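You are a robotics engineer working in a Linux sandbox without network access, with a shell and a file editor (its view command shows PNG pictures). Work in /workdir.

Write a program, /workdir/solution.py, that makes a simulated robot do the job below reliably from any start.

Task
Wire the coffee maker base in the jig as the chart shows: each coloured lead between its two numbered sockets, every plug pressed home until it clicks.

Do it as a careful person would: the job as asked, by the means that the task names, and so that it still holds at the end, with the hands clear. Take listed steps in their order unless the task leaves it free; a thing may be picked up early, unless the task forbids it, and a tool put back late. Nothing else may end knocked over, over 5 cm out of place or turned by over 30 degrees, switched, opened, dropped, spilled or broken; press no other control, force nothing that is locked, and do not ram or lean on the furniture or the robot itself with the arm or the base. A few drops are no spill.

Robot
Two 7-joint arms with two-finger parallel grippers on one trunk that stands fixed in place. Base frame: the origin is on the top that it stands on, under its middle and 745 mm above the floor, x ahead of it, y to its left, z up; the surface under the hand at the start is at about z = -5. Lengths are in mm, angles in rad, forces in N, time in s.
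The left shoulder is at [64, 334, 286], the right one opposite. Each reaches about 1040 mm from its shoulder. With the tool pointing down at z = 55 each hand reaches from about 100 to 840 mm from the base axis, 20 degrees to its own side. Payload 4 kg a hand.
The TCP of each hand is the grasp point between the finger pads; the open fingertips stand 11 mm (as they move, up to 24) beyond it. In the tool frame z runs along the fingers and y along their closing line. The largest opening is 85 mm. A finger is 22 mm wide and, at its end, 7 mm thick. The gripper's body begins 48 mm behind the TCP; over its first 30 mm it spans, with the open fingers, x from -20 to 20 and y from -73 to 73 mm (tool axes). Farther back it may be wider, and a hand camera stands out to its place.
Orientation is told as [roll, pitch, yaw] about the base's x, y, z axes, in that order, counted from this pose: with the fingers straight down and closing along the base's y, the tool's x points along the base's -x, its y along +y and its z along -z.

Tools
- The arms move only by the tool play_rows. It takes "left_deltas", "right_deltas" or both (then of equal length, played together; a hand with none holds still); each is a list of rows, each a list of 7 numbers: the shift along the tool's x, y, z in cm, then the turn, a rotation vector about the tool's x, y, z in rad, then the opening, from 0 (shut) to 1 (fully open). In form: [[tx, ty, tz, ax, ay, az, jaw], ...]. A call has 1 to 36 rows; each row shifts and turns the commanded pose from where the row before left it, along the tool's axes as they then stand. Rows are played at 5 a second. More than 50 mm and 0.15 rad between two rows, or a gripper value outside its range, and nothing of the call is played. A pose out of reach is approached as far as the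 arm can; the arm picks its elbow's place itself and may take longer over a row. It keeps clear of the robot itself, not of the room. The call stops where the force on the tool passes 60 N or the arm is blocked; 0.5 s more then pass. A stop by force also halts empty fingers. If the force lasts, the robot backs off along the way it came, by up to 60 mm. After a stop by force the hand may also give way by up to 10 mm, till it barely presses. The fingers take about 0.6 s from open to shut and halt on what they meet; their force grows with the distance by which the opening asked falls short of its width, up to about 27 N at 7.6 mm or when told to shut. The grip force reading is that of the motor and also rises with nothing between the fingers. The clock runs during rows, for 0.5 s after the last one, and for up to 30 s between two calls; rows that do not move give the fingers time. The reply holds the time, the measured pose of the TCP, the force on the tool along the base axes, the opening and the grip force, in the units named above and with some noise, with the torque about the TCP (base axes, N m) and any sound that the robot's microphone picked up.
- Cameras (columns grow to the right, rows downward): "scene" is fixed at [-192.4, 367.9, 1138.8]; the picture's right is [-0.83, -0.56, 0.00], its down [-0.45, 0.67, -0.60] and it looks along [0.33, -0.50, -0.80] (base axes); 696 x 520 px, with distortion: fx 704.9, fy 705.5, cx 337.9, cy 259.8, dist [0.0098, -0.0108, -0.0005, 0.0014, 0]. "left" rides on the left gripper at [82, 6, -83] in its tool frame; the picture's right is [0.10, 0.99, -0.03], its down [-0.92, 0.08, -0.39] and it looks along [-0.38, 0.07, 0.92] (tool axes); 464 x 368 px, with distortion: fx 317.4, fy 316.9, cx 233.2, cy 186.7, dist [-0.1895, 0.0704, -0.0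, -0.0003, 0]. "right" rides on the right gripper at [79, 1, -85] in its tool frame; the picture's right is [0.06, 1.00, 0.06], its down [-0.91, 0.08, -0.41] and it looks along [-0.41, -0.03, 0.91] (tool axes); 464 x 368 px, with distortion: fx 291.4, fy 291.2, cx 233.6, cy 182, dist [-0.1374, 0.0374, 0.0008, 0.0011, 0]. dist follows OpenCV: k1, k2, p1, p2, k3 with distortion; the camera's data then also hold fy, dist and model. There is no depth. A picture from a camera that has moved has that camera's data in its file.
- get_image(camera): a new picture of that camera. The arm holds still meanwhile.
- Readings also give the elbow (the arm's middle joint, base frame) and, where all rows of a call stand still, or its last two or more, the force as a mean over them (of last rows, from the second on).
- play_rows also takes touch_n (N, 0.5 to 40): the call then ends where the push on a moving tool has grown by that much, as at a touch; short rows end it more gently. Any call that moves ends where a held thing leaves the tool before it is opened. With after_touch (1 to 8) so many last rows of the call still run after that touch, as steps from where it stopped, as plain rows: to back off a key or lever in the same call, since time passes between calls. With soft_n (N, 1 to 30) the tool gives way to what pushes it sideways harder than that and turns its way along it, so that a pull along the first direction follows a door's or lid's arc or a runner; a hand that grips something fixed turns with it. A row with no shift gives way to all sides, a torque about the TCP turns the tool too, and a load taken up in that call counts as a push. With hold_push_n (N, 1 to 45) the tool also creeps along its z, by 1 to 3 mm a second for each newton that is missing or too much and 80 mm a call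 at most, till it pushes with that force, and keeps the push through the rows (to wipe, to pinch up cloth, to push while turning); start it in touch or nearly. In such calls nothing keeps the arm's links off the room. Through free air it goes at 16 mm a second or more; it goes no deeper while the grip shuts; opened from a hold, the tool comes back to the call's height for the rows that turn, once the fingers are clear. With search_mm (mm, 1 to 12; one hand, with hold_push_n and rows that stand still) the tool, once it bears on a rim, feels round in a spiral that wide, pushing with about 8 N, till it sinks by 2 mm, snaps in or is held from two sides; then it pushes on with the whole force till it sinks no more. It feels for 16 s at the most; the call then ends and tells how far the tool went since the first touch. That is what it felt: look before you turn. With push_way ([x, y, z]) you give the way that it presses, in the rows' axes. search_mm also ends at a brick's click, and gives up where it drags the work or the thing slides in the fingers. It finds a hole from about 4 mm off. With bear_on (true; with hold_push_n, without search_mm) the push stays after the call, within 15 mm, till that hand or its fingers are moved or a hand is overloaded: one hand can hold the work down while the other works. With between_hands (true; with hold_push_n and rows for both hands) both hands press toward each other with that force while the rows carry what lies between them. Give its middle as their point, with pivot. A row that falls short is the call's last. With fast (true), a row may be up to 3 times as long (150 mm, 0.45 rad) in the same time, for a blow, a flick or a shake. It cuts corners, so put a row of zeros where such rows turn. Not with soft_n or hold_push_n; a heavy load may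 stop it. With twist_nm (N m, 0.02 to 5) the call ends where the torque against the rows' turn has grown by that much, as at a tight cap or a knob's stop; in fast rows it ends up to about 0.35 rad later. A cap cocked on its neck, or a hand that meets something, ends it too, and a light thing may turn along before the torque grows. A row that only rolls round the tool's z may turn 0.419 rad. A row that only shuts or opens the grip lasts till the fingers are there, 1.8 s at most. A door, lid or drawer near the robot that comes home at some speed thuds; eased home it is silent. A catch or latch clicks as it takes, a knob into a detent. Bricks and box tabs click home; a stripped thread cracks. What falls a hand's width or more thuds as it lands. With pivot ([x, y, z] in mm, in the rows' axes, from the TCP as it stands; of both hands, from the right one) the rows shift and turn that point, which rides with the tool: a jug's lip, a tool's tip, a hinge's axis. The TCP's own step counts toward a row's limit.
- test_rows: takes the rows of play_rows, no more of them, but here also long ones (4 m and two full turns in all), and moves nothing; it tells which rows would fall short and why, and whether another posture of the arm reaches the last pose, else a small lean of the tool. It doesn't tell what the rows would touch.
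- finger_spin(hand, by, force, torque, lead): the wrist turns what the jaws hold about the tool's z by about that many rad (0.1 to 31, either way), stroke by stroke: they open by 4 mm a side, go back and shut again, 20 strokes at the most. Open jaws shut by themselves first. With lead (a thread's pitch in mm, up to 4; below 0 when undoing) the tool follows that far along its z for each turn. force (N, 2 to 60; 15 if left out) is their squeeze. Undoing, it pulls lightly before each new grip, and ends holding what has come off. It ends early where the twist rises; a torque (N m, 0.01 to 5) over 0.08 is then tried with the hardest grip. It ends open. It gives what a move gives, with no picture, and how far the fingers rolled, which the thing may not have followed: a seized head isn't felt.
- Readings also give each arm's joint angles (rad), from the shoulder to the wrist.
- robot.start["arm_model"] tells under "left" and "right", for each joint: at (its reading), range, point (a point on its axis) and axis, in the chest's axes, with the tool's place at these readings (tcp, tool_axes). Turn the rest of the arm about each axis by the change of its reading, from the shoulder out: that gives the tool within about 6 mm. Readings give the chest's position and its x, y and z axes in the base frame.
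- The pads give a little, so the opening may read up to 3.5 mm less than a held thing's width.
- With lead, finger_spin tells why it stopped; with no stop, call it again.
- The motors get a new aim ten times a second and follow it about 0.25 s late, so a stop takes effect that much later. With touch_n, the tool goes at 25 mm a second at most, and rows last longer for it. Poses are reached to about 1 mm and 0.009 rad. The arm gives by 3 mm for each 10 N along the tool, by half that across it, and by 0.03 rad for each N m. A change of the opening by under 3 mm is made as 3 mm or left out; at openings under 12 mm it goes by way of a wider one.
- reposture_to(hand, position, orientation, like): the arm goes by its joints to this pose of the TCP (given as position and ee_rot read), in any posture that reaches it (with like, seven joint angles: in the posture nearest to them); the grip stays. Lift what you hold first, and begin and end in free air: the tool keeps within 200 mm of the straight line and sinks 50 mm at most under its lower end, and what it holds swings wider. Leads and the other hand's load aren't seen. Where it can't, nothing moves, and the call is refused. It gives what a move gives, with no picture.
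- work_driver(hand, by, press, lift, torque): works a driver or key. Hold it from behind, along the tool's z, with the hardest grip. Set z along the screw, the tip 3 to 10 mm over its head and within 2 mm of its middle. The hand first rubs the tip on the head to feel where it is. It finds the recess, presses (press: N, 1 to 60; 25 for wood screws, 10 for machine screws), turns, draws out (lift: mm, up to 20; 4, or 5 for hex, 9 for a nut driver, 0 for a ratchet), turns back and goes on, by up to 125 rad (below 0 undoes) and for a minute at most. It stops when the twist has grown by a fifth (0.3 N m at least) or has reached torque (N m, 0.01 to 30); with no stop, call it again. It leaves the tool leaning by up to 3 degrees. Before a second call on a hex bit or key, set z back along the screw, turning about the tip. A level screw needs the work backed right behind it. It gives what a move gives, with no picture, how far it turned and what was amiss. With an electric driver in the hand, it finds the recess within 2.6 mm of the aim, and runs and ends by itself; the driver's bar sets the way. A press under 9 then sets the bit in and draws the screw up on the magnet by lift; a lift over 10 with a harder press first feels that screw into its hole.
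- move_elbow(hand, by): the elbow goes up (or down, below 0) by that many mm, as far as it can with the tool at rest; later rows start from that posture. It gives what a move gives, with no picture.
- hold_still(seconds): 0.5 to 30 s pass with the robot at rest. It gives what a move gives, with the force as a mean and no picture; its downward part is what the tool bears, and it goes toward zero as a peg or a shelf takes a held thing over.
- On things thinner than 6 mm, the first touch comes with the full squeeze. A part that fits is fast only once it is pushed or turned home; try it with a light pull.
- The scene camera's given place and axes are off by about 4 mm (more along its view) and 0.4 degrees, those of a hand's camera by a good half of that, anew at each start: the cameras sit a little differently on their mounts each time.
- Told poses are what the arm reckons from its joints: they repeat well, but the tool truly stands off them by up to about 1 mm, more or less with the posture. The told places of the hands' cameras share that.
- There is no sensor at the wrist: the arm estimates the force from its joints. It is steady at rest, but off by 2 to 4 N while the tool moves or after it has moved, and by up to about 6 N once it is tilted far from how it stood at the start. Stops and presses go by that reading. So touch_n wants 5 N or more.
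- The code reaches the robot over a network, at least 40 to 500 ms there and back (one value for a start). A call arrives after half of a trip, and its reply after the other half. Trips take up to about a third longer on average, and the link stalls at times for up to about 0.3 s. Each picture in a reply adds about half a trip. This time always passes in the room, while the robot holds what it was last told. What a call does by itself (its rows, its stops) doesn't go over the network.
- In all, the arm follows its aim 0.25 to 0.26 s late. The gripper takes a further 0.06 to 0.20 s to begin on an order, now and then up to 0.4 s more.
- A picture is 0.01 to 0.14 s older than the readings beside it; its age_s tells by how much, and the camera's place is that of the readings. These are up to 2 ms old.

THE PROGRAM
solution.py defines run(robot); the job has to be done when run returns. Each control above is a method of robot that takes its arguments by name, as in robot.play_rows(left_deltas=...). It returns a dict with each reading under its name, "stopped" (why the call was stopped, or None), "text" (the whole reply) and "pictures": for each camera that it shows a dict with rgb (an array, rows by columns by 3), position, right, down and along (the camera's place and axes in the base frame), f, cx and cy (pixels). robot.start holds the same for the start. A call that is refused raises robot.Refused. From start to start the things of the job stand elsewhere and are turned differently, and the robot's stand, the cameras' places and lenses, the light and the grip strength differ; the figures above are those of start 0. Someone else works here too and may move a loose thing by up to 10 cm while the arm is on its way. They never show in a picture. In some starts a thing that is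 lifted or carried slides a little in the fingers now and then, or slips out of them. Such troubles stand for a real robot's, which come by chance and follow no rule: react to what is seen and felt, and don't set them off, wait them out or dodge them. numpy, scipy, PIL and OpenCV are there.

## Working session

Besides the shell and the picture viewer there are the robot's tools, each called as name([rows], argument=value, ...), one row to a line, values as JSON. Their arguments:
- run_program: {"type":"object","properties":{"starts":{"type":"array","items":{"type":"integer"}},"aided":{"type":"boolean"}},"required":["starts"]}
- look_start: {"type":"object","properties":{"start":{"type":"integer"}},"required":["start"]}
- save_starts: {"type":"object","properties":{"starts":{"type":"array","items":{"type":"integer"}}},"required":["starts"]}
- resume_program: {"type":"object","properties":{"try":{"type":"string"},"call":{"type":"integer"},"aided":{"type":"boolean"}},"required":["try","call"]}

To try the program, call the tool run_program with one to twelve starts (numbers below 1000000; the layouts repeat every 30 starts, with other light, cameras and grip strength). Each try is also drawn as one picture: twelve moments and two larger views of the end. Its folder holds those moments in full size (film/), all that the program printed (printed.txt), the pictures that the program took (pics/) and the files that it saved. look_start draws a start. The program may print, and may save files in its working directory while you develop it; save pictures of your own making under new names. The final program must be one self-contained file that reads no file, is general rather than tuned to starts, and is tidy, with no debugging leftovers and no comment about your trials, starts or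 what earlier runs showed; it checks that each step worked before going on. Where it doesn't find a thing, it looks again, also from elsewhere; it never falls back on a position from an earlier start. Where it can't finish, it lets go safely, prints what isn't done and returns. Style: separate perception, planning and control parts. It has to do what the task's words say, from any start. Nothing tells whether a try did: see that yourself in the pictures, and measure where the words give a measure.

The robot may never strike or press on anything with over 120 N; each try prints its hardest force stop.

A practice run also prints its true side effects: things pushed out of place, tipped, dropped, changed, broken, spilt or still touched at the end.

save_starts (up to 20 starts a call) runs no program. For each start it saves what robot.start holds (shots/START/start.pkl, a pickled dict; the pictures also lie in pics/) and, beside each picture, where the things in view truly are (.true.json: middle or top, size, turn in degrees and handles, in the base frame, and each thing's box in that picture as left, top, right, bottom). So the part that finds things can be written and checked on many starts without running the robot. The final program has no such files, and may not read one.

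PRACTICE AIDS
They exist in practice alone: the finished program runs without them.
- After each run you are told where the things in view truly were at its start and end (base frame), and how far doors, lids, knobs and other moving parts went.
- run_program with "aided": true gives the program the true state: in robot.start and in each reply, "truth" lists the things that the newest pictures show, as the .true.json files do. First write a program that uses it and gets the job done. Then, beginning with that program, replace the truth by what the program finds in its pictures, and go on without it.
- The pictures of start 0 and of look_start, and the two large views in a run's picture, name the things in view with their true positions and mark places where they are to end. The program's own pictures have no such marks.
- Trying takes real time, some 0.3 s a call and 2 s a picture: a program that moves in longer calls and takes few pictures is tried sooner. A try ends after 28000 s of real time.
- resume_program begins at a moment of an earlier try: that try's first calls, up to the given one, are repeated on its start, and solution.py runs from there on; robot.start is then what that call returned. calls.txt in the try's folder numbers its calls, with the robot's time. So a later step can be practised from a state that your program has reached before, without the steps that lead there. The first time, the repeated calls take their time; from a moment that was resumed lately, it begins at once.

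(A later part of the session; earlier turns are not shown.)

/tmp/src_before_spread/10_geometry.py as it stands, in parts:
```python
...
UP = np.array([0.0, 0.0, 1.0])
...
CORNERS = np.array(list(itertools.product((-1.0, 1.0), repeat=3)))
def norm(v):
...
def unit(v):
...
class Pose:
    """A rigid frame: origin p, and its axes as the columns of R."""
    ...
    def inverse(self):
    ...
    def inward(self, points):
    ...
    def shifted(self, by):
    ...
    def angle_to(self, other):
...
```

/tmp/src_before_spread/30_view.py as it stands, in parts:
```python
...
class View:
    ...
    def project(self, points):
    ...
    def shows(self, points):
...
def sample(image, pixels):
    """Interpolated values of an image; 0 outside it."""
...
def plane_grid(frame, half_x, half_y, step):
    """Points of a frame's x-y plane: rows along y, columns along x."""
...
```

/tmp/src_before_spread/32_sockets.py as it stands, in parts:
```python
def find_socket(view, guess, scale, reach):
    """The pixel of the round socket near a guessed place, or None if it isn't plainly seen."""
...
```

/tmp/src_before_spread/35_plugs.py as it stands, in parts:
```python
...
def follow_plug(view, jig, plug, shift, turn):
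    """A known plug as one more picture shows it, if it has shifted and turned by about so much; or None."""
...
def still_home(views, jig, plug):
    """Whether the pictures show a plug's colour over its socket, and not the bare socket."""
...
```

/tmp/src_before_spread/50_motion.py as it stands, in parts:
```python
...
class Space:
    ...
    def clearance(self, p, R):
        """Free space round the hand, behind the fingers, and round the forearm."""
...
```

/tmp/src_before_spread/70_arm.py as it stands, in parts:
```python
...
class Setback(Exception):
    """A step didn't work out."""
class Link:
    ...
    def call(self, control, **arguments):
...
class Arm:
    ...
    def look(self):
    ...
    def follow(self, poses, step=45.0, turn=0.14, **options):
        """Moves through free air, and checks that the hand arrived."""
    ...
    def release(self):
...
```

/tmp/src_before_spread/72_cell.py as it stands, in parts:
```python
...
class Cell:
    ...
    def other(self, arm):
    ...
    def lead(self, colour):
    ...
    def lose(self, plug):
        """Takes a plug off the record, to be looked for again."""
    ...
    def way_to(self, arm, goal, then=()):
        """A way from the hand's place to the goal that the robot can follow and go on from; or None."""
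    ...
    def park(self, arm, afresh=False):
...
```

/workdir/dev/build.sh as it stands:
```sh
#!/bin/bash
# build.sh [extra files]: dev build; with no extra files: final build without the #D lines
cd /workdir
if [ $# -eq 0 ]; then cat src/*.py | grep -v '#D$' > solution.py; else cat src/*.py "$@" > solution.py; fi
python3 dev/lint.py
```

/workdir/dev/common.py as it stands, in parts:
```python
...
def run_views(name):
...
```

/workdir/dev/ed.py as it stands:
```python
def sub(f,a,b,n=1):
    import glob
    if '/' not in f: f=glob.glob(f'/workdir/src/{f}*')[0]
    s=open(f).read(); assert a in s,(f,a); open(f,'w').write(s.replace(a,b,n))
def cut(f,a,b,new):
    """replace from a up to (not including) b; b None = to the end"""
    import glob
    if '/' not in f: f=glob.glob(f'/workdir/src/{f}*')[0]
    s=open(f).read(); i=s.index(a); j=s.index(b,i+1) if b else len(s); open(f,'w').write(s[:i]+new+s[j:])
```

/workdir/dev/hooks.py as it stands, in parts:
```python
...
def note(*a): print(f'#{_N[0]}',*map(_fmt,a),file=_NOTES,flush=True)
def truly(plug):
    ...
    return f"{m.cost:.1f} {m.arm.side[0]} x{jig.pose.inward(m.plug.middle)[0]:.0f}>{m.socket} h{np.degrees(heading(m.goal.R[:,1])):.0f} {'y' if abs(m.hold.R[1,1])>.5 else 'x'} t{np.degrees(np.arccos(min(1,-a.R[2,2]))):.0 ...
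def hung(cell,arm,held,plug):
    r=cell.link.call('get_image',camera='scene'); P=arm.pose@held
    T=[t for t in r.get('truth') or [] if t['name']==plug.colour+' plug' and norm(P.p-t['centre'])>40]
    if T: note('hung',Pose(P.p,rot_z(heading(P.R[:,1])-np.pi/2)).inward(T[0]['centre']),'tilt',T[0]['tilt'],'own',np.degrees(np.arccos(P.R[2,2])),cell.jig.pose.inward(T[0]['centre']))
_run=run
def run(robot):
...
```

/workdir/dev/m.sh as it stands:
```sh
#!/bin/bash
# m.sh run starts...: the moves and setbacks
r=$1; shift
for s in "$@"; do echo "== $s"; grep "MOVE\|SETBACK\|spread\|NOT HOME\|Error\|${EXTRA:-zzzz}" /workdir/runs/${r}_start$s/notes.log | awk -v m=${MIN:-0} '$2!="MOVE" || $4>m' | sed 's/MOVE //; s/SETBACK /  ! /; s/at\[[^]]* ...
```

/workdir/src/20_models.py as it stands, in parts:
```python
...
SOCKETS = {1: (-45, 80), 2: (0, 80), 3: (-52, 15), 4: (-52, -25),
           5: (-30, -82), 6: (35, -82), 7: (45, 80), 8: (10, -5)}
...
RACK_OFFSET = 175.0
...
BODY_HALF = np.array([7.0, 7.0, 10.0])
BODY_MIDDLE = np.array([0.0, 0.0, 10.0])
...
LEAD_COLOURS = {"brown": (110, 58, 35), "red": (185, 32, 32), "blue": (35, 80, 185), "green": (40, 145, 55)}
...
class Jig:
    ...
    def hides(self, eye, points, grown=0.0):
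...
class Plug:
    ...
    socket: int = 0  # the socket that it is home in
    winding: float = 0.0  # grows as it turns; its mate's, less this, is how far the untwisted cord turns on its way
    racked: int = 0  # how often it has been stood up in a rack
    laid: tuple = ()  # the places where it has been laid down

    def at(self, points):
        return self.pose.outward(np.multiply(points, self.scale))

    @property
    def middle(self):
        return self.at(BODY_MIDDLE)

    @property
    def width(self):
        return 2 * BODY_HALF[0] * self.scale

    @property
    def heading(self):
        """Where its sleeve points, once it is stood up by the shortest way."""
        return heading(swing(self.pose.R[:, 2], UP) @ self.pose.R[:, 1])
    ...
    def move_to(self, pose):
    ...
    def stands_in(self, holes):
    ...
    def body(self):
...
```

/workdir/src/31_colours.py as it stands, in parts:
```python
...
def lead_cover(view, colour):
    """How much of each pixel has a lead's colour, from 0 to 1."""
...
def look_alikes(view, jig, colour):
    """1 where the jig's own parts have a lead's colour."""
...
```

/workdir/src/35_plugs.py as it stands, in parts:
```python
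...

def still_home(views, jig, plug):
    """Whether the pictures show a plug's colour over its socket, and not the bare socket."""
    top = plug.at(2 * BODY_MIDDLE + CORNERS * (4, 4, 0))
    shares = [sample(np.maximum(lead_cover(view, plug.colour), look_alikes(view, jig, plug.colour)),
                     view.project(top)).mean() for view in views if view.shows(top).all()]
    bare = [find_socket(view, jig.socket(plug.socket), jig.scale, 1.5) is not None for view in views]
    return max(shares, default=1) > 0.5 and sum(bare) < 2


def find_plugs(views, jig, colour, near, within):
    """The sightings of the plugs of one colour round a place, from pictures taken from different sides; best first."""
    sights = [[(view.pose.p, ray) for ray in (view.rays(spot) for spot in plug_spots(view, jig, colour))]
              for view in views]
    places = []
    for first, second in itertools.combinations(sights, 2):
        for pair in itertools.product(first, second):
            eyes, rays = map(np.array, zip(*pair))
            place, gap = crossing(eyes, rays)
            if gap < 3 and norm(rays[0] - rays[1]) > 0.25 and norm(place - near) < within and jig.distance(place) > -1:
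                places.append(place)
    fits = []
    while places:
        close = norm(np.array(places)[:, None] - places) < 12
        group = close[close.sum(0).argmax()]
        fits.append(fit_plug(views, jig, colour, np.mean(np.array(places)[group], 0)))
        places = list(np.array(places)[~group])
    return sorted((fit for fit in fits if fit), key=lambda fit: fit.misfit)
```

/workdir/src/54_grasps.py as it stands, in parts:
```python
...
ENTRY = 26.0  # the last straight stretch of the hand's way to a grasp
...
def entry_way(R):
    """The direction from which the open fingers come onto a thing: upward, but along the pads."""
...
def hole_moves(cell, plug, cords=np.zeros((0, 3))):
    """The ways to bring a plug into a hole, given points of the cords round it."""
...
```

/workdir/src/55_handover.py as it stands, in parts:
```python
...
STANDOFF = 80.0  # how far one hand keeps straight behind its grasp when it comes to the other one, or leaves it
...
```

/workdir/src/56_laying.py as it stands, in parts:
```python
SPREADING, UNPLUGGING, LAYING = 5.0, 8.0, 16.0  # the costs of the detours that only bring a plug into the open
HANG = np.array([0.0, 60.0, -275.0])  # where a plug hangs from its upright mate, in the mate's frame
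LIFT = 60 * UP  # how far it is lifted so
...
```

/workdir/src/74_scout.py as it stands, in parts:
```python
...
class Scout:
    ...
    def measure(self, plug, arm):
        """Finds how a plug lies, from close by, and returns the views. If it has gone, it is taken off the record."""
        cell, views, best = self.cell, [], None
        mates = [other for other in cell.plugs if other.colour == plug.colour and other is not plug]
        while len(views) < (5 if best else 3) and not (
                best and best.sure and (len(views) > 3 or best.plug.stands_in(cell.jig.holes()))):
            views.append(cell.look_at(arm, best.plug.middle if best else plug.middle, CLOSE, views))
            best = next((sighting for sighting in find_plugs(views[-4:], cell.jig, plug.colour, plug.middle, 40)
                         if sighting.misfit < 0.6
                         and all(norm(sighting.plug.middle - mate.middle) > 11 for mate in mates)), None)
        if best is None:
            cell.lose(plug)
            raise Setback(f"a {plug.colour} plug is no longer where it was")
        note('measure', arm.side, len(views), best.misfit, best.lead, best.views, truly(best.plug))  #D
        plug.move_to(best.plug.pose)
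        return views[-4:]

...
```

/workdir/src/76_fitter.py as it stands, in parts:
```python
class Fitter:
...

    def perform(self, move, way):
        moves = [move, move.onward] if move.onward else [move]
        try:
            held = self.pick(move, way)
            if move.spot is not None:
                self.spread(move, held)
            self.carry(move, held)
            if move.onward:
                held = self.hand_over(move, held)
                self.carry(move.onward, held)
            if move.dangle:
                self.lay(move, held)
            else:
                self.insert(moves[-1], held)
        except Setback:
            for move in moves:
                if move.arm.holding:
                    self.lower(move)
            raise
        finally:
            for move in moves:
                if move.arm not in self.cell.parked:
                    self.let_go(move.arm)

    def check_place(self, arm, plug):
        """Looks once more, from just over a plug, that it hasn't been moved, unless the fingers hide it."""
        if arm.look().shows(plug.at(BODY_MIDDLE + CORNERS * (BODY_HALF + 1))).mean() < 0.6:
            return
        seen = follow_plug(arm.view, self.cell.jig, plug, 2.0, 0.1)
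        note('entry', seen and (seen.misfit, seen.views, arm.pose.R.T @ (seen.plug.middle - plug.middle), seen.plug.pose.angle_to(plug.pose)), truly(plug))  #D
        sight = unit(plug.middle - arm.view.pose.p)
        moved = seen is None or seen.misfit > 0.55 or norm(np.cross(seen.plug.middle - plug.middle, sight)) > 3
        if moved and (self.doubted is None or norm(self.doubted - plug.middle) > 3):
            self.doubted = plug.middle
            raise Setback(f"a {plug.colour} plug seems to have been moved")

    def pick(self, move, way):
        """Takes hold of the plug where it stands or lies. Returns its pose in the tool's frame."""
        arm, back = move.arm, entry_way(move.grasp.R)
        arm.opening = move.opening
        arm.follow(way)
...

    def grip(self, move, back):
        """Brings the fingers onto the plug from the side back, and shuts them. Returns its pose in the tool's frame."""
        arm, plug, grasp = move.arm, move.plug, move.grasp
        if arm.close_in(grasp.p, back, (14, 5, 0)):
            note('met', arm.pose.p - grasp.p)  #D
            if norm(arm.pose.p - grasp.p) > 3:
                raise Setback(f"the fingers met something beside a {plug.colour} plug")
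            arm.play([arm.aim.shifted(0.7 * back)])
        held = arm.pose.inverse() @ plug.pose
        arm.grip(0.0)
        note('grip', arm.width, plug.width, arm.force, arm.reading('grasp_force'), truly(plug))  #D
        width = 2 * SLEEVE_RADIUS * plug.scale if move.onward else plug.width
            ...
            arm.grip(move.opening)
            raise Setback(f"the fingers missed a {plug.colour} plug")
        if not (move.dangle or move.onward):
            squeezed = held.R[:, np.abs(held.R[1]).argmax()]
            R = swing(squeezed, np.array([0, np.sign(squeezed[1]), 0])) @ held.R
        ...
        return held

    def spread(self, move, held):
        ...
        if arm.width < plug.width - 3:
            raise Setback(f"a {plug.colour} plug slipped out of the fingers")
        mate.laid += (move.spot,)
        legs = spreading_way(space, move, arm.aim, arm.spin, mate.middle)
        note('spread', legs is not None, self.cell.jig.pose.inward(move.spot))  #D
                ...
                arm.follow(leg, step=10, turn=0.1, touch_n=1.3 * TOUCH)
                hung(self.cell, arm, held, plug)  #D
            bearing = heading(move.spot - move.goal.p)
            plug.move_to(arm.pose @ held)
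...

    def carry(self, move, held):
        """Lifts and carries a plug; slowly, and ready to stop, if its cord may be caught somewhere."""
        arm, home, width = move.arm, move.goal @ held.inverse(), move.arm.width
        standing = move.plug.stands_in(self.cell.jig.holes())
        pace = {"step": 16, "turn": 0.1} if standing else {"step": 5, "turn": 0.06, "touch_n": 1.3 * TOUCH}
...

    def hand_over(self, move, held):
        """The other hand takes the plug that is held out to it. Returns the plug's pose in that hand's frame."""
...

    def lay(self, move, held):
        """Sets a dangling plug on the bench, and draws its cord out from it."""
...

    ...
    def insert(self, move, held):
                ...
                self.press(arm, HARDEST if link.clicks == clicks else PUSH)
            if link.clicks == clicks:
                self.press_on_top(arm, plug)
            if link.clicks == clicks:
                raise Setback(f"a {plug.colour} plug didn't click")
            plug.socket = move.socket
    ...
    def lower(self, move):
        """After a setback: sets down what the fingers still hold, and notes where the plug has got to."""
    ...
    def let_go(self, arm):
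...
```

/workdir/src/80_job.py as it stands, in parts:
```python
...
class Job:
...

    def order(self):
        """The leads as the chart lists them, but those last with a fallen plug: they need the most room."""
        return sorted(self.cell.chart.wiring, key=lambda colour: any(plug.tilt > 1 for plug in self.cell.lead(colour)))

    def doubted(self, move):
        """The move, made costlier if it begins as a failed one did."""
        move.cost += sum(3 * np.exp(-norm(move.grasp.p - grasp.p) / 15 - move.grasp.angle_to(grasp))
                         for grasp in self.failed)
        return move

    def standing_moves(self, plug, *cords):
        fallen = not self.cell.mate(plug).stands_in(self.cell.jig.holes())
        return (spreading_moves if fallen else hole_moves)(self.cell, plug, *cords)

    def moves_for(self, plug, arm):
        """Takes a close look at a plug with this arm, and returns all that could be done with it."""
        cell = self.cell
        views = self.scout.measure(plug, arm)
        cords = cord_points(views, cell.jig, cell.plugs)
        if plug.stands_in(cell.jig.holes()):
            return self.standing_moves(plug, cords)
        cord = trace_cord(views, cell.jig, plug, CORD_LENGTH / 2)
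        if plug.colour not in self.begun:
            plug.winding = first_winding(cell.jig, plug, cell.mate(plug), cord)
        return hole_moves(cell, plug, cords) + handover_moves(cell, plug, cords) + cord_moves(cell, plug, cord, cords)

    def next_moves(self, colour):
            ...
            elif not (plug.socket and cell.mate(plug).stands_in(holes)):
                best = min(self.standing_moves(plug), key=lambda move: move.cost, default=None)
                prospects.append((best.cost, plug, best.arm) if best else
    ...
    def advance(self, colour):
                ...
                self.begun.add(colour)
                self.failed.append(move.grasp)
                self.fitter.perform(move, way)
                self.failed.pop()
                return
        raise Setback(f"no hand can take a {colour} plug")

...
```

```bash
cd /workdir && python3 - <<'E'
exec(open('dev/ed.py').read())
sub('56',"[0.0, 60.0, -275.0]","[0.0, 45.0, -284.0]")
cut('80',"    def order","    def moves_for",'''    def order(self):
        """The leads as the chart lists them; but one with a fallen plug comes after those beside it, to have room."""
        listed = list(self.cell.chart.wiring)

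        def rank(colour):
            beside = [other.colour for plug in self.cell.lead(colour) for other in self.cell.plugs
                      if plug.tilt > 0.7 and norm(other.middle - plug.middle) < RACK_OFFSET]
            return max(map(listed.index, [colour, *beside])), len(beside)

        return sorted(listed, key=rank)

    def doubted(self, move):
        """The move, made costlier if its hands take hold as they did in a failed one."""
        move.cost += sum(3 * np.exp(-norm(grasp.p - other.p) / 15 - grasp.angle_to(other))
                         for grasp in move.grasps for other in self.failed) / len(move.grasps)
        return move

    def body_moves(self, plug, *cords):
        """The moves with a plug held by its body. If its mate lies worse than it does, they lay that out too."""
        mate, holes = self.cell.mate(plug), self.cell.jig.holes()
        spread = not mate.stands_in(holes) and (plug.stands_in(holes) or mate.tilt > plug.tilt)
        return (spreading_moves if spread else hole_moves)(self.cell, plug, *cords)

''')
sub('80',"return self.standing_moves(plug, cords)","return self.body_moves(plug, cords)")
sub('80',"min(self.standing_moves(plug),","min(self.body_moves(plug),")
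sub('80',"return hole_moves(cell, plug, cords) + handover","return self.body_moves(plug, cords) + handover")
sub('80',"""                self.failed.append(move.grasp)
                self.fitter.perform(move, way)
                self.failed.pop()
                return
""","""                try:
                    return self.fitter.perform(move, way)
                except Setback:
                    self.failed += move.grasps
                    raise
""")
sub('54','''    @property
    def grasp(self):
        return self.plug.pose @ self.hold
''','''    def __post_init__(self):
        self.grasps = [self.grasp, self.goal @ self.onward.hold] if self.onward else [self.grasp]

    @property
    def grasp(self):
        return self.plug.pose @ self.hold
''')
cut('76',"    def perform","    def grip",'''    def perform(self, move, way):
        moves = [move, move.onward] if move.onward else [move]
        try:
            if not self.approach(move, way):
                return
            held = self.grip(move, entry_way(move.grasp.R))
            if move.spot is not None:
                self.spread(move, held)
            trail = self.carry(move, held)
            if move.onward:
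                held = self.hand_over(move, held, trail)
                self.carry(move.onward, held)
            if move.dangle:
                self.lay(move, held)
            else:
                self.insert(moves[-1], held)
        except Setback:
            for move in moves:
                if move.arm.holding:
                    self.lower(move)
            raise
        finally:
            for move in moves:
                if move.arm not in self.cell.parked:
                    self.let_go(move.arm)

    def approach(self, move, way):
        """Brings the open fingers to just over the plug. Returns False if it shows from there to have moved."""
        arm, plug, jig = move.arm, move.plug, self.cell.jig
        arm.opening = move.opening
        arm.follow(way)
        arm.follow([move.grasp.shifted(ENTRY * entry_way(move.grasp.R))], step=20)
        view, corners = arm.look(), plug.at(BODY_MIDDLE + CORNERS * BODY_HALF)
        if np.mean(view.shows(corners) & ~jig.hides(view.pose.p, corners + 2 * UP)) < 0.6:
            return True
        seen = follow_plug(view, jig, plug, 2.0, 0.1)
        note('entry', seen and (seen.misfit, seen.views, arm.pose.R.T @ (seen.plug.middle - plug.middle), seen.plug.pose.angle_to(plug.pose)), truly(plug))  #D
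        sight = unit(plug.middle - view.pose.p)
        moved = seen is None or seen.misfit > 0.55 or norm(np.cross(seen.plug.middle - plug.middle, sight)) > 3
        if moved and (self.doubted is None or norm(self.doubted - plug.middle) > 3):
            note('SETBACK moved')  #D
            self.doubted = plug.middle
            return False
        return True

''')
sub('76',"""            raise Setback(f"the fingers missed a {plug.colour} plug")
""","""            raise Setback(f"the fingers missed a {plug.colour} plug")
        plug.socket = 0
""")
sub('76',"""                hung(self.cell, arm, held, plug)  #D
""","""                self.cell.link.call("hold_still", seconds=3)
""")
sub('76','''        """Lifts and carries a plug; slowly, and ready to stop, if its cord may be caught somewhere."""
        arm, home, width = move.arm, move.goal @ held.inverse(), move.arm.width
''','''        """Lifts and carries a plug, ready to stop if its cord may be caught somewhere. Returns the way it came."""
        arm, start, home, width = move.arm, move.arm.aim, move.goal @ held.inverse(), move.arm.width
''')
sub('76',"""plug slipped out of the fingers")
                return
        raise Setback(f"there is no way""","""plug slipped out of the fingers")
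                return [start.shifted(ENTRY * UP), lifted, *way]
        raise Setback(f"there is no way""")
cut('76',"    def hand_over","    def lay(",'''    def take_over(self, move):
        """Takes the plug that the other hand holds out. Returns its pose in the tool's frame."""
        cell, arm, plug = self.cell, move.arm, move.plug
        space, standoff = cell.space(arm, plug), move.grasp @ Pose(-STANDOFF * UP)
        starts = [standoff.shifted(back * (0.6 * UP - standoff.R[:, 2])) for back in (0, 80, 160)]
        ways = (cell.way_to(arm, start, [[standoff], [move.grasp]]) for start in starts)
        way = next(filter(None, ways), None)
        if way is None or space.clearance(standoff.p, standoff.R) < 2:
            raise Setback(f"the {arm.side} hand can't get to the other one")
        arm.opening = move.opening
        cell.parked.discard(arm)
        arm.follow([*way, standoff])
        for distance in (2 * ENTRY, ENTRY):
            arm.follow([move.grasp @ Pose(-distance * UP)], step=15)
            seen = follow_plug(arm.look(), cell.jig, plug, (2.5, 2.0, 0.4), (0.04, 0.15, 0.2))
            note('offered', seen and (seen.misfit, seen.views, plug.pose.inward(seen.plug.pose.p), truly(seen.plug)), truly(plug))  #D
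            if seen is None or seen.misfit > 0.55:
                raise Setback(f"a {plug.colour} plug isn't held out as it should be")
            plug.move_to(seen.plug.pose)
        arm.follow([move.grasp @ Pose(-ENTRY * UP)])
        return self.grip(move, -move.grasp.R[:, 2])

    def hand_over(self, move, held, trail):
        """Gives the plug to the other hand, or else brings it back. Returns its pose in the other hand's frame."""
        giver, taker = move.arm, move.onward.arm
        giver.follow([move.goal @ held.inverse()], step=12)
        move.plug.move_to(giver.pose @ held)
        try:
            taken = self.take_over(move.onward)
        except Setback:
            if taker not in self.cell.parked:
                self.step_back(taker)
            giver.follow(trail[::-1], step=8, turn=0.08)
            for pose in trail[::-1]:
                move.plug.move_to(pose @ held)
            raise
        self.step_back(giver)
        return taken

    def step_back(self, arm):
        arm.release()
        arm.follow([arm.aim @ Pose(-STANDOFF * UP)], step=20)
        self.cell.park(arm)

''')
sub('76',"""            if link.clicks == clicks:
                raise Setback(f"a {plug.colour} plug didn't click")
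""","""            if link.clicks == clicks:
                arm.release()
                raise Setback(f"a {plug.colour} plug didn't click")
""")
sub('74',"""        if best is None:
            cell.lose(plug)
""","""        if best is None and still_home(views, cell.jig, plug):
            return views
        if best is None:
            cell.lose(plug)
""")
cut('35',"def still_home","def find_plugs",'''def still_home(views, jig, plug):
    """Whether a plug was put in a socket, and the pictures show its colour there and not the bare socket."""
    sockets = np.array([jig.socket(number) for number in SOCKETS])
    socket, top = sockets[norm(sockets - plug.pose.p).argmin()], plug.at(2 * BODY_MIDDLE + CORNERS * (4, 4, 0))
    shares = [sample(np.maximum(lead_cover(view, plug.colour), look_alikes(view, jig, plug.colour)),
                     view.project(top)).mean() for view in views if view.shows(top).all()]
    bare = [find_socket(view, socket, jig.scale, 1.5) is not None for view in views]
    return plug.stands_in(sockets) and max(shares, default=1) > 0.5 and sum(bare) < 2


''')
s=open('dev/hooks.py').read(); i=s.index('def hung'); j=s.index('_run=run'); open('dev/hooks.py','w').write(s[:i]+s[j:])
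E
cat > dev/t45.py <<'E'
# nearest cord pixel to the socket at aim time
exec(open('/workdir/dev/common.py').read())
out=[]
for d in sorted(sum([glob.glob(f'/workdir/runs/{r}_*') for r in sys.argv[1:]],[])):
    name=d.split('/')[-1]; V,jig=run_views(name); s=0
    for l in open(d+'/notes.log'):
        w=l.split()
        if w[1]=='MOVE': s=int(re.findall(r'>(\d)',l)[-1]); col=w[2]
        if w[1]=='aim' and s:
            v=V[int(w[0][1:])]; g=plane_grid(Pose(jig.socket(s)+1.6*UP),22,22,1.); px=v.project(g); best=(99,'')
            for c in LEAD_COLOURS:
                m=sample(lead_cover(v,c)*(1-look_alikes(v,jig,c))*v.unhidden,px)>.6
                if m.sum()>12: best=min(best,(np.sort(norm(g[m]-jig.socket(s)))[3],c))
            out.append((round(best[0]),name,w[0],col,s,best[1]))
print(len(out)); [print(*o) for o in sorted(out)[:10]]
E
OMP_NUM_THREADS=1 python3 dev/t45.py 020 021 022; dev/build.sh dev/hooks.py
```

```text
185
2 020_start60 #177 green 8 green
2 020_start60 #68 red 5 red
2 020_start65 #278 green 8 green
2 020_start65 #309 green 7 green
2 020_start68 #183 green 8 green
2 020_start68 #395 red 5 red
2 020_start69 #189 green 8 green
2 020_start72 #178 green 8 green
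2 020_start72 #71 red 5 red
2 020_start79 #320 red 5 red
```

```bash
cd /workdir && sed -i 's/for c in LEAD_COLOURS:/for c in LEAD_COLOURS.keys()-{col}:/' dev/t45.py && OMP_NUM_THREADS=1 python3 dev/t45.py 020 021 022
```

```text
185
15 020_start77 #713 blue 6 green
19 020_start77 #146 red 5 brown
19 021_start91 #149 red 5 brown
21 021_start93 #152 red 5 brown
99 020_start60 #122 blue 2 
99 020_start60 #148 blue 6 
99 020_start60 #177 green 8 
99 020_start60 #204 green 7 
99 020_start60 #239 brown 3 
99 020_start60 #393 brown 1 
```

run_program(starts=[120,125,126,127,128,129,130,132,137,139,144], aided=true)

```text
start 120: the program ran to its end; ended at 712 s after 357 calls; force stops 0; side effects: none; picture: runs/023_start120/film.png
truly, at the start (base frame, mm): brown lead middle [199.0, 23.0, 6.0]; brown plug middle [183.0, -43.0, 17.0], turned -149.0 degrees; brown plug middle [252.0, -59.0, 10.0], turned -55.0 degrees; blue lead middle [328.0, 53.0, 4.0]; blue plug middle [302.0, -28.0, 17.0], turned 178.0 degrees; blue plug middle [348.0, -30.0, 17.0], turned 178.0 degrees; red lead middle [206.0, -464.0, 4.0]; red plug middle [186.0, -382.0, 17.0], turned -2.0 degrees; red plug middle [233.0, -384.0, 17.0], turned -2.0 degrees; green lead middle [309.0, -468.0, 4.0]; green plug middle [288.0, -386.0, 17.0], turned -2.0 degrees; green plug middle [335.0, -388.0, 17.0], turned -2.0 degrees; wiring chart middle [532.0, -148.0, 133.0], turned -93.0 degrees; crate middle [277.0, -756.0, 32.0], turned -17.0 degrees; crate middle [665.0, 258.0, 55.0], turned -90.0 degrees; crate middle [606.0, -712.0, 32.0], turned -91.0 degrees
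truly, at the end (base frame, mm): brown lead middle [149.0, -111.0, 32.0]; brown plug middle [211.0, -185.0, 48.0], turned -135.0 degrees; brown plug middle [220.0, -119.0, 48.0], turned -120.0 degrees; blue lead middle [334.0, -157.0, 43.0]; blue plug middle [272.0, -119.0, 48.0], turned 150.0 degrees; blue plug middle [301.0, -288.0, 48.0], turned 165.0 degrees; red lead middle [191.0, -330.0, 30.0]; red plug middle [210.0, -233.0, 48.0], turned -30.0 degrees; red plug middle [234.0, -293.0, 48.0], turned 15.0 degrees; green lead middle [315.0, -243.0, 45.0]; green plug middle [279.0, -215.0, 48.0], turned 29.0 degrees; green plug middle [320.0, -128.0, 48.0], turned 45.0 degrees; crate middle [277.0, -756.0, 32.0], turned -17.0 degrees
All leads are wired.

start 125: the program ran to its end; ended at 656 s after 327 calls; force stops 0; side effects: none; picture: runs/023_start125/film.png
truly, at the start (base frame, mm): brown lead middle [218.0, 92.0, 7.0]; brown plug middle [197.0, 11.0, 18.0], turned -179.0 degrees; brown plug middle [240.0, 12.0, 18.0], turned -179.0 degrees; blue lead middle [313.0, 93.0, 7.0]; blue plug middle [293.0, 12.0, 18.0], turned -179.0 degrees; blue plug middle [336.0, 13.0, 18.0], turned -179.0 degrees; red lead middle [223.0, -427.0, 7.0]; red plug middle [200.0, -346.0, 18.0], turned 1.0 degrees; red plug middle [244.0, -346.0, 18.0], turned 1.0 degrees; green lead middle [347.0, -400.0, 11.0]; green plug middle [296.0, -346.0, 18.0], turned 1.0 degrees; green plug middle [350.0, -305.0, 7.0], turned 116.0 degrees; wiring chart middle [506.0, -108.0, 137.0], turned -93.0 degrees; crate middle [322.0, -699.0, 31.0], turned 23.0 degrees; crate middle [643.0, -627.0, 31.0], turned -88.0 degrees
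truly, at the end (base frame, mm): brown lead middle [160.0, -74.0, 23.0]; brown plug middle [214.0, -151.0, 47.0], turned -120.0 degrees; brown plug middle [222.0, -87.0, 47.0], turned -150.0 degrees; blue lead middle [335.0, -116.0, 39.0]; blue plug middle [268.0, -86.0, 47.0], turned 165.0 degrees; blue plug middle [305.0, -243.0, 47.0], turned 151.0 degrees; red lead middle [179.0, -281.0, 30.0]; red plug middle [215.0, -194.0, 47.0], turned -45.0 degrees; red plug middle [239.0, -250.0, 47.0], turned -15.0 degrees; green lead middle [315.0, -207.0, 45.0]; green plug middle [280.0, -175.0, 47.0], turned 30.0 degrees; green plug middle [311.0, -93.0, 47.0], turned 0.0 degrees; crate middle [322.0, -699.0, 31.0], turned 23.0 degrees; crate middle [642.0, 311.0, 56.0], turned -91.0 degrees
All leads are wired.

start 126: the program ran to its end; ended at 731 s after 379 calls; force stops 0; side effects: none; picture: runs/023_start126/film.png
truly, at the start (base frame, mm): brown lead middle [193.0, 45.0, 4.0]; brown plug middle [178.0, -38.0, 16.0], turned -175.0 degrees; brown plug middle [223.0, -34.0, 16.0], turned -175.0 degrees; blue lead middle [293.0, 54.0, 4.0]; blue plug middle [278.0, -29.0, 16.0], turned -175.0 degrees; blue plug middle [324.0, -25.0, 16.0], turned -175.0 degrees; red lead middle [252.0, -452.0, 9.0]; red plug middle [208.0, -395.0, 16.0], turned 5.0 degrees; red plug middle [272.0, -361.0, 6.0], turned 39.0 degrees; green lead middle [339.0, -465.0, 4.0]; green plug middle [309.0, -386.0, 16.0], turned 5.0 degrees; green plug middle [354.0, -382.0, 16.0], turned 5.0 degrees; wiring chart middle [613.0, -183.0, 119.0], turned -83.0 degrees; crate middle [342.0, -781.0, 32.0], turned -1.0 degrees; crate middle [668.0, -629.0, 87.0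], turned -93.0 degrees; crate middle [600.0, 277.0, 59.0], turned -83.0 degrees
truly, at the end (base frame, mm): brown lead middle [142.0, -128.0, 26.0]; brown plug middle [208.0, -197.0, 46.0], turned -120.0 degrees; brown plug middle [210.0, -130.0, 46.0], turned -135.0 degrees; blue lead middle [332.0, -158.0, 41.0]; blue plug middle [260.0, -125.0, 46.0], turned 165.0 degrees; blue plug middle [310.0, -286.0, 46.0], turned 165.0 degrees; red lead middle [298.0, -290.0, 42.0]; red plug middle [245.0, -299.0, 47.0], turned 30.0 degrees; red plug middle [219.0, -241.0, 46.0], turned 75.0 degrees; green lead middle [318.0, -241.0, 44.0]; green plug middle [279.0, -217.0, 46.0], turned 45.0 degrees; green plug middle [307.0, -128.0, 46.0], turned 45.0 degrees; crate middle [600.0, 277.0, 59.0], turned -83.0 degrees; crate middle [342.0, -781.0, 32.0], turned -1.0 degrees
All leads are wired.

start 127: the program ran to its end; ended at 805 s after 357 calls; force stops 0; side effects: none; picture: runs/023_start127/film.png
truly, at the start (base frame, mm): brown lead middle [240.0, 73.0, 1.0]; brown plug middle [228.0, -9.0, 12.0], turned -173.0 degrees; brown plug middle [271.0, -4.0, 12.0], turned -173.0 degrees; blue lead middle [334.0, 84.0, 1.0]; blue plug middle [322.0, 1.0, 12.0], turned -173.0 degrees; blue plug middle [365.0, 6.0, 12.0], turned -173.0 degrees; red lead middle [300.0, -442.0, 1.0]; red plug middle [269.0, -365.0, 12.0], turned 7.0 degrees; red plug middle [312.0, -360.0, 12.0], turned 7.0 degrees; green lead middle [422.0, -383.0, -1.0]; green plug middle [363.0, -354.0, 12.0], turned 7.0 degrees; green plug middle [395.0, -313.0, 0.0], turned 145.0 degrees; wiring chart middle [530.0, -80.0, 119.0], turned -92.0 degrees; crate middle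 [450.0, -660.0, 30.0], turned 13.0 degrees; crate middle [727.0, -570.0, 30.0], turned -76.0 degrees
truly, at the end (base frame, mm): brown lead middle [196.0, -103.0, 20.0]; brown plug middle [263.0, -169.0, 41.0], turned -120.0 degrees; brown plug middle [263.0, -106.0, 41.0], turned -135.0 degrees; blue lead middle [373.0, -121.0, 34.0]; blue plug middle [308.0, -100.0, 41.0], turned 180.0 degrees; blue plug middle [360.0, -250.0, 41.0], turned 165.0 degrees; red lead middle [262.0, -307.0, 25.0]; red plug middle [269.0, -212.0, 42.0], turned -30.0 degrees; red plug middle [299.0, -264.0, 41.0], turned 30.0 degrees; green lead middle [353.0, -208.0, 43.0]; green plug middle [329.0, -186.0, 41.0], turned 30.0 degrees; green plug middle [351.0, -102.0, 41.0], turned 0.0 degrees; crate middle [341.0, 389.0, 30.0], turned 17.0 degrees; crate middle [648.0, 352.0, 52.0], turned -82.0 degrees; crate middle [450.0, -660.0, 30.0], turned 13.0 degrees
All leads are wired.

start 128: the program ran to its end; ended at 668 s after 333 calls; force stops 0; side effects: none; picture: runs/023_start128/film.png
truly, at the start (base frame, mm): 
truly, at the end (base frame, mm): brown lead middle [156.0, -169.0, 20.0]; brown plug middle [208.0, -247.0, 44.0], turned -120.0 degrees; brown plug middle [218.0, -183.0, 44.0], turned -150.0 degrees; blue lead middle [325.0, -215.0, 36.0]; blue plug middle [265.0, -184.0, 44.0], turned 165.0 degrees; blue plug middle [294.0, -341.0, 44.0], turned 165.0 degrees; red lead middle [271.0, -308.0, 48.0]; red plug middle [234.0, -342.0, 44.0], turned 120.0 degrees; red plug middle [214.0, -289.0, 45.0], turned 60.0 degrees; green lead middle [313.0, -302.0, 41.0]; green plug middle [273.0, -273.0, 45.0], turned 29.0 degrees; green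 plug middle [310.0, -191.0, 45.0], turned 44.0 degrees; crate middle [365.0, 308.0, 30.0], turned 1.0 degrees; crate middle [278.0, -762.0, 30.0], turned -4.0 degrees; crate middle [647.0, 216.0, 53.0], turned -100.0 degrees
All leads are wired.

start 129: the program ran to its end; ended at 605 s after 357 calls; force stops 0; side effects: none; picture: runs/023_start129/film.png
truly, at the start (base frame, mm): brown lead middle [238.0, 74.0, 1.0]; brown plug middle [211.0, -5.0, 13.0], turned 176.0 degrees; brown plug middle [253.0, -8.0, 13.0], turned 176.0 degrees; blue lead middle [331.0, 67.0, 1.0]; blue plug middle [305.0, -12.0, 13.0], turned 176.0 degrees; blue plug middle [348.0, -15.0, 13.0], turned 176.0 degrees; red lead middle [191.0, -405.0, 3.0]; red plug middle [209.0, -305.0, 11.0], turned 58.0 degrees; red plug middle [229.0, -365.0, 13.0], turned 2.0 degrees; green lead middle [296.0, -451.0, 1.0]; green plug middle [280.0, -369.0, 13.0], turned -4.0 degrees; green plug middle [322.0, -372.0, 13.0], turned -4.0 degrees; wiring chart middle [618.0, -220.0, 126.0], turned -84.0 degrees; crate middle [306.0, -773.0, 25.0], turned -2.0 degrees; crate middle [612.0, -658.0, 25.0], turned -98.0 degrees
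truly, at the end (base frame, mm): brown lead middle [164.0, -91.0, 17.0]; brown plug middle [215.0, -169.0, 41.0], turned -120.0 degrees; brown plug middle [227.0, -106.0, 41.0], turned -150.0 degrees; blue lead middle [335.0, -143.0, 33.0]; blue plug middle [273.0, -109.0, 41.0], turned 165.0 degrees; blue plug middle [296.0, -265.0, 41.0], turned 150.0 degrees; red lead middle [179.0, -302.0, 27.0]; red plug middle [213.0, -211.0, 41.0], turned -45.0 degrees; red plug middle [232.0, -268.0, 41.0], turned -15.0 degrees; green lead middle [317.0, -228.0, 39.0]; green plug middle [278.0, -197.0, 42.0], turned 30.0 degrees; green plug middle [317.0, -118.0, 42.0], turned 45.0 degrees; crate middle [384.0, 333.0, 25.0], turned 0.0 degrees; crate middle [306.0, -773.0, 25.0], turned -2.0 degrees; crate middle [687.0, 311.0, 53.0], turned -92.0 degrees
All leads are wired.

start 130: the program ran to its end; ended at 760 s after 363 calls; force stops 0; side effects: none; picture: runs/023_start130/film.png
truly, at the start (base frame, mm): brown lead middle [273.0, 118.0, 6.0]; brown plug middle [256.0, 36.0, 18.0], turned -178.0 degrees; brown plug middle [298.0, 38.0, 18.0], turned -178.0 degrees; blue lead middle [366.0, 122.0, 6.0]; blue plug middle [349.0, 40.0, 18.0], turned -178.0 degrees; blue plug middle [391.0, 42.0, 18.0], turned -178.0 degrees; red lead middle [318.0, -368.0, 19.0]; red plug middle [270.0, -321.0, 18.0], turned 2.0 degrees; red plug middle [324.0, -285.0, 7.0], turned 135.0 degrees; green lead middle [387.0, -397.0, 6.0]; green plug middle [363.0, -317.0, 18.0], turned 2.0 degrees; green plug middle [405.0, -315.0, 18.0], turned 2.0 degrees; wiring chart middle [589.0, -207.0, 121.0], turned -85.0 degrees; crate middle [393.0, -637.0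, 35.0], turned 1.0 degrees; crate middle [689.0, 349.0, 56.0], turned -93.0 degrees
truly, at the end (base frame, mm): brown lead middle [222.0, -50.0, 23.0]; brown plug middle [278.0, -126.0, 46.0], turned -120.0 degrees; brown plug middle [283.0, -63.0, 46.0], turned -150.0 degrees; blue lead middle [397.0, -89.0, 36.0]; blue plug middle [328.0, -61.0, 46.0], turned 165.0 degrees; blue plug middle [368.0, -212.0, 46.0], turned 150.0 degrees; red lead middle [296.0, -243.0, 55.0]; red plug middle [307.0, -221.0, 46.0], turned 29.0 degrees; red plug middle [281.0, -168.0, 46.0], turned -30.0 degrees; green lead middle [386.0, -172.0, 43.0]; green plug middle [342.0, -147.0, 47.0], turned 30.0 degrees; green plug middle [373.0, -65.0, 46.0], turned 60.0 degrees; crate middle [410.0, 391.0, 35.0], turned 6.0 degrees; crate middle [393.0, -637.0, 35.0], turned 1.0 degrees; crate middle [689.0, 349.0, 56.0], turned -93.0 degrees
All leads are wired.

start 132: the program ran to its end; ended at 773 s after 437 calls; force stops 0; side effects: none; picture: runs/023_start132/film.png
truly, at the start (base frame, mm): brown lead middle [195.0, 109.0, 3.0]; brown plug middle [164.0, 47.0, 13.0], turned -177.0 degrees; brown plug middle [218.0, 16.0, 2.0], turned -85.0 degrees; blue lead middle [283.0, 134.0, 0.0]; blue plug middle [265.0, 52.0, 13.0], turned -177.0 degrees; blue plug middle [311.0, 54.0, 13.0], turned -177.0 degrees; red lead middle [208.0, -390.0, 0.0]; red plug middle [182.0, -311.0, 13.0], turned 3.0 degrees; red plug middle [227.0, -308.0, 13.0], turned 3.0 degrees; green lead middle [309.0, -385.0, 0.0]; green plug middle [282.0, -306.0, 13.0], turned 3.0 degrees; green plug middle [328.0, -303.0, 13.0], turned 3.0 degrees; crate middle [282.0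, -686.0, 27.0], turned 14.0 degrees; crate middle [625.0, -599.0, 27.0], turned -90.0 degrees; wiring chart middle [543.0, -198.0, 122.0], turned -87.0 degrees
truly, at the end (base frame, mm): brown lead middle [134.0, -28.0, 29.0]; brown plug middle [190.0, -113.0, 43.0], turned -135.0 degrees; brown plug middle [194.0, -46.0, 43.0], turned -150.0 degrees; blue lead middle [312.0, -78.0, 38.0]; blue plug middle [243.0, -43.0, 43.0], turned 165.0 degrees; blue plug middle [287.0, -206.0, 43.0], turned 165.0 degrees; red lead middle [184.0, -257.0, 26.0]; red plug middle [192.0, -160.0, 43.0], turned -30.0 degrees; red plug middle [222.0, -216.0, 43.0], turned 30.0 degrees; green lead middle [298.0, -162.0, 41.0]; green plug middle [259.0, -136.0, 43.0], turned 30.0 degrees; green plug middle [291.0, -47.0, 43.0], turned 45.0 degrees; crate middle [282.0, -686.0, 27.0], turned 14.0 degrees; crate middle [612.0, 380.0, 53.0], turned -86.0 degrees
All leads are wired.

start 137: the program ran to its end; ended at 957 s after 466 calls; force stops 0; side effects: none; picture: runs/023_start137/film.png
truly, at the start (base frame, mm): brown lead middle [234.0, 113.0, 4.0]; brown plug middle [222.0, 30.0, 15.0], turned -173.0 degrees; brown plug middle [266.0, 35.0, 15.0], turned -173.0 degrees; blue lead middle [344.0, 94.0, 24.0]; blue plug middle [319.0, 42.0, 15.0], turned -173.0 degrees; blue plug middle [368.0, 10.0, 4.0], turned -42.0 degrees; red lead middle [295.0, -403.0, 4.0]; red plug middle [264.0, -325.0, 15.0], turned 7.0 degrees; red plug middle [308.0, -320.0, 15.0], turned 7.0 degrees; green lead middle [393.0, -392.0, 4.0]; green plug middle [361.0, -314.0, 15.0], turned 7.0 degrees; green plug middle [405.0, -309.0, 15.0], turned 7.0 degrees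; wiring chart middle [661.0, -142.0, 137.0], turned -71.0 degrees; crate middle [439.0, -626.0, 28.0], turned 5.0 degrees; crate middle [756.0, -561.0, 28.0], turned -81.0 degrees
truly, at the end (base frame, mm): brown lead middle [190.0, -62.0, 24.0]; brown plug middle [257.0, -129.0, 45.0], turned -120.0 degrees; brown plug middle [257.0, -63.0, 45.0], turned -135.0 degrees; blue lead middle [354.0, -93.0, 38.0]; blue plug middle [305.0, -57.0, 45.0], turned 165.0 degrees; blue plug middle [359.0, -212.0, 45.0], turned 165.0 degrees; red lead middle [223.0, -255.0, 27.0]; red plug middle [263.0, -173.0, 45.0], turned -45.0 degrees; red plug middle [292.0, -227.0, 45.0], turned -30.0 degrees; green lead middle [369.0, -168.0, 42.0]; green plug middle [326.0, -147.0, 45.0], turned 30.0 degrees; green plug middle [352.0, -57.0, 45.0], turned 60.0 degrees; crate middle [305.0, 415.0, 28.0], turned 3.0 degrees; crate middle [652.0, 369.0, 53.0], turned -84.0 degrees; crate middle [439.0, -626.0, 28.0], turned 5.0 degrees
All leads are wired.

start 139: the program ran to its end; ended at 795 s after 380 calls; force stops 0; side effects: none; picture: runs/023_start139/film.png
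truly, at the start (base frame, mm): brown lead middle [284.0, 89.0, 3.0]; brown plug middle [255.0, 10.0, 15.0], turned 175.0 degrees; brown plug middle [301.0, 6.0, 15.0], turned 176.0 degrees; blue lead middle [385.0, 81.0, 3.0]; blue plug middle [356.0, 2.0, 15.0], turned 175.0 degrees; blue plug middle [402.0, -2.0, 15.0], turned 176.0 degrees; red lead middle [272.0, -363.0, 11.0]; red plug middle [227.0, -347.0, 15.0], turned -5.0 degrees; red plug middle [273.0, -318.0, 3.0], turned -91.0 degrees; green lead middle [345.0, -438.0, 3.0]; green plug middle [328.0, -355.0, 15.0], turned -5.0 degrees; green plug middle [374.0, -359.0, 15.0], turned -4.0 degrees; wiring chart middle [596.0, -263.0, 116.0], turned -105.0 degrees; crate middle [310.0, -709.0, 29.0], turned 10.0 degrees; crate middle [636.0, -691.0, 29.0], turned -94.0 degrees
truly, at the end (base frame, mm): brown lead middle [208.0, -74.0, 20.0]; brown plug middle [259.0, -153.0, 46.0], turned -120.0 degrees; brown plug middle [273.0, -85.0, 46.0], turned -150.0 degrees; blue lead middle [387.0, -130.0, 39.0]; blue plug middle [323.0, -89.0, 46.0], turned 150.0 degrees; blue plug middle [345.0, -257.0, 46.0], turned 150.0 degrees; red lead middle [261.0, -285.0, 26.0]; red plug middle [256.0, -199.0, 46.0], turned -44.0 degrees; red plug middle [274.0, -259.0, 46.0], turned -45.0 degrees; green lead middle [361.0, -214.0, 43.0]; green plug middle [325.0, -184.0, 46.0], turned 15.0 degrees; green plug middle [370.0, -99.0, 46.0], turned 45.0 degrees; crate middle [310.0, -709.0, 29.0], turned 10.0 degrees; crate middle [443.0, 392.0, 29.0], turned -4.0 degrees; crate middle [732.0, 319.0, 52.0], turned -101.0 degrees
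All leads are wired.

start 144: the program ran to its end; ended at 786 s after 408 calls; force stops 0; side effects: none; picture: runs/023_start144/film.png
truly, at the start (base frame, mm): brown lead middle [266.0, 45.0, 8.0]; brown plug middle [238.0, -34.0, 19.0], turned 175.0 degrees; brown plug middle [280.0, -37.0, 19.0], turned 175.0 degrees; blue lead middle [370.0, 17.0, 10.0]; blue plug middle [331.0, -42.0, 19.0], turned 175.0 degrees; blue plug middle [390.0, -77.0, 10.0], turned -87.0 degrees; red lead middle [222.0, -472.0, 8.0]; red plug middle [207.0, -390.0, 19.0], turned -5.0 degrees; red plug middle [250.0, -394.0, 19.0], turned -5.0 degrees; green lead middle [315.0, -480.0, 8.0]; green plug middle [300.0, -398.0, 19.0], turned -5.0 degrees; green plug middle [343.0, -402.0, 19.0], turned -5.0 degrees; wiring chart middle [560.0, -219.0, 123.0], turned -100.0 degrees; crate middle [276.0, -731.0, 32.0], turned -27.0 degrees
truly, at the end (base frame, mm): brown lead middle [189.0, -120.0, 24.0]; brown plug middle [239.0, -197.0, 48.0], turned -120.0 degrees; brown plug middle [253.0, -136.0, 48.0], turned -150.0 degrees; blue lead middle [359.0, -174.0, 38.0]; blue plug middle [298.0, -139.0, 48.0], turned 165.0 degrees; blue plug middle [319.0, -295.0, 48.0], turned 135.0 degrees; red lead middle [185.0, -313.0, 28.0]; red plug middle [236.0, -239.0, 48.0], turned -60.0 degrees; red plug middle [254.0, -296.0, 48.0], turned -30.0 degrees; green lead middle [341.0, -258.0, 45.0]; green plug middle [301.0, -226.0, 48.0], turned 30.0 degrees; green plug middle [342.0, -149.0, 48.0], turned 45.0 degrees; crate middle [276.0, -731.0, 32.0], turned -27.0 degrees
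All leads are wired.
```

```bash
cd /workdir && ls && MIN=6.5 dev/m.sh 023 132 137 144 | cut -c1-220 | head -120
```

```text
dev
pics
runs
shots
solution.py
src
start0
== 132
#65   ! the left hand finds no place to look from
#77   ! the left hand finds no place to look from
#89   ! the left hand finds no place to look from
#101   ! the left hand finds no place to look from
#113   ! the left hand finds no place to look from
#125   ! the left hand finds no place to look from
#137   ! the left hand finds no place to look from
#215 brown 9.6 l x-73>3 h135 x t0/0 turn40 spot[-50.0 250.0]
#223 spread True [-50.0 250.0 7.1]
#258 brown 9.5 r x-48>0 h-162 x t3/60 turn-80  l x-48>1 h120 x t89/0 turn-78
== 137
#194 blue 9.4 l x27>2 h75 x t0/0 turn-21 spot[125.0 250.0]
#202 spread True [125.0 250.0 6.9]
#246 blue 8.8 l x119>0 h179 x t4/44 turn0.0  r x119>6 h75 x t89/0 turn-104
#259   ! a blue plug slipped out of the fingers
#278 blue 8.9 l x86>0 h75 x t49/40 turn52
#281   ! moved
#298 blue 6.9 l x89>0 h63 x t10/50 turn40  r x89>6 h75 x t90/0 turn12
== 144
#212 blue 9.2 l x26>2 h75 x t0/0 turn-10 spot[125.0 250.0]
#220 spread True [125.0 250.0 6.6]
#261 blue 9.8 r x120>0 h-167 x t10/57 turn-20  l x120>6 h60 x t90/0 turn-133
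#311   ! a blue plug didn't click
```

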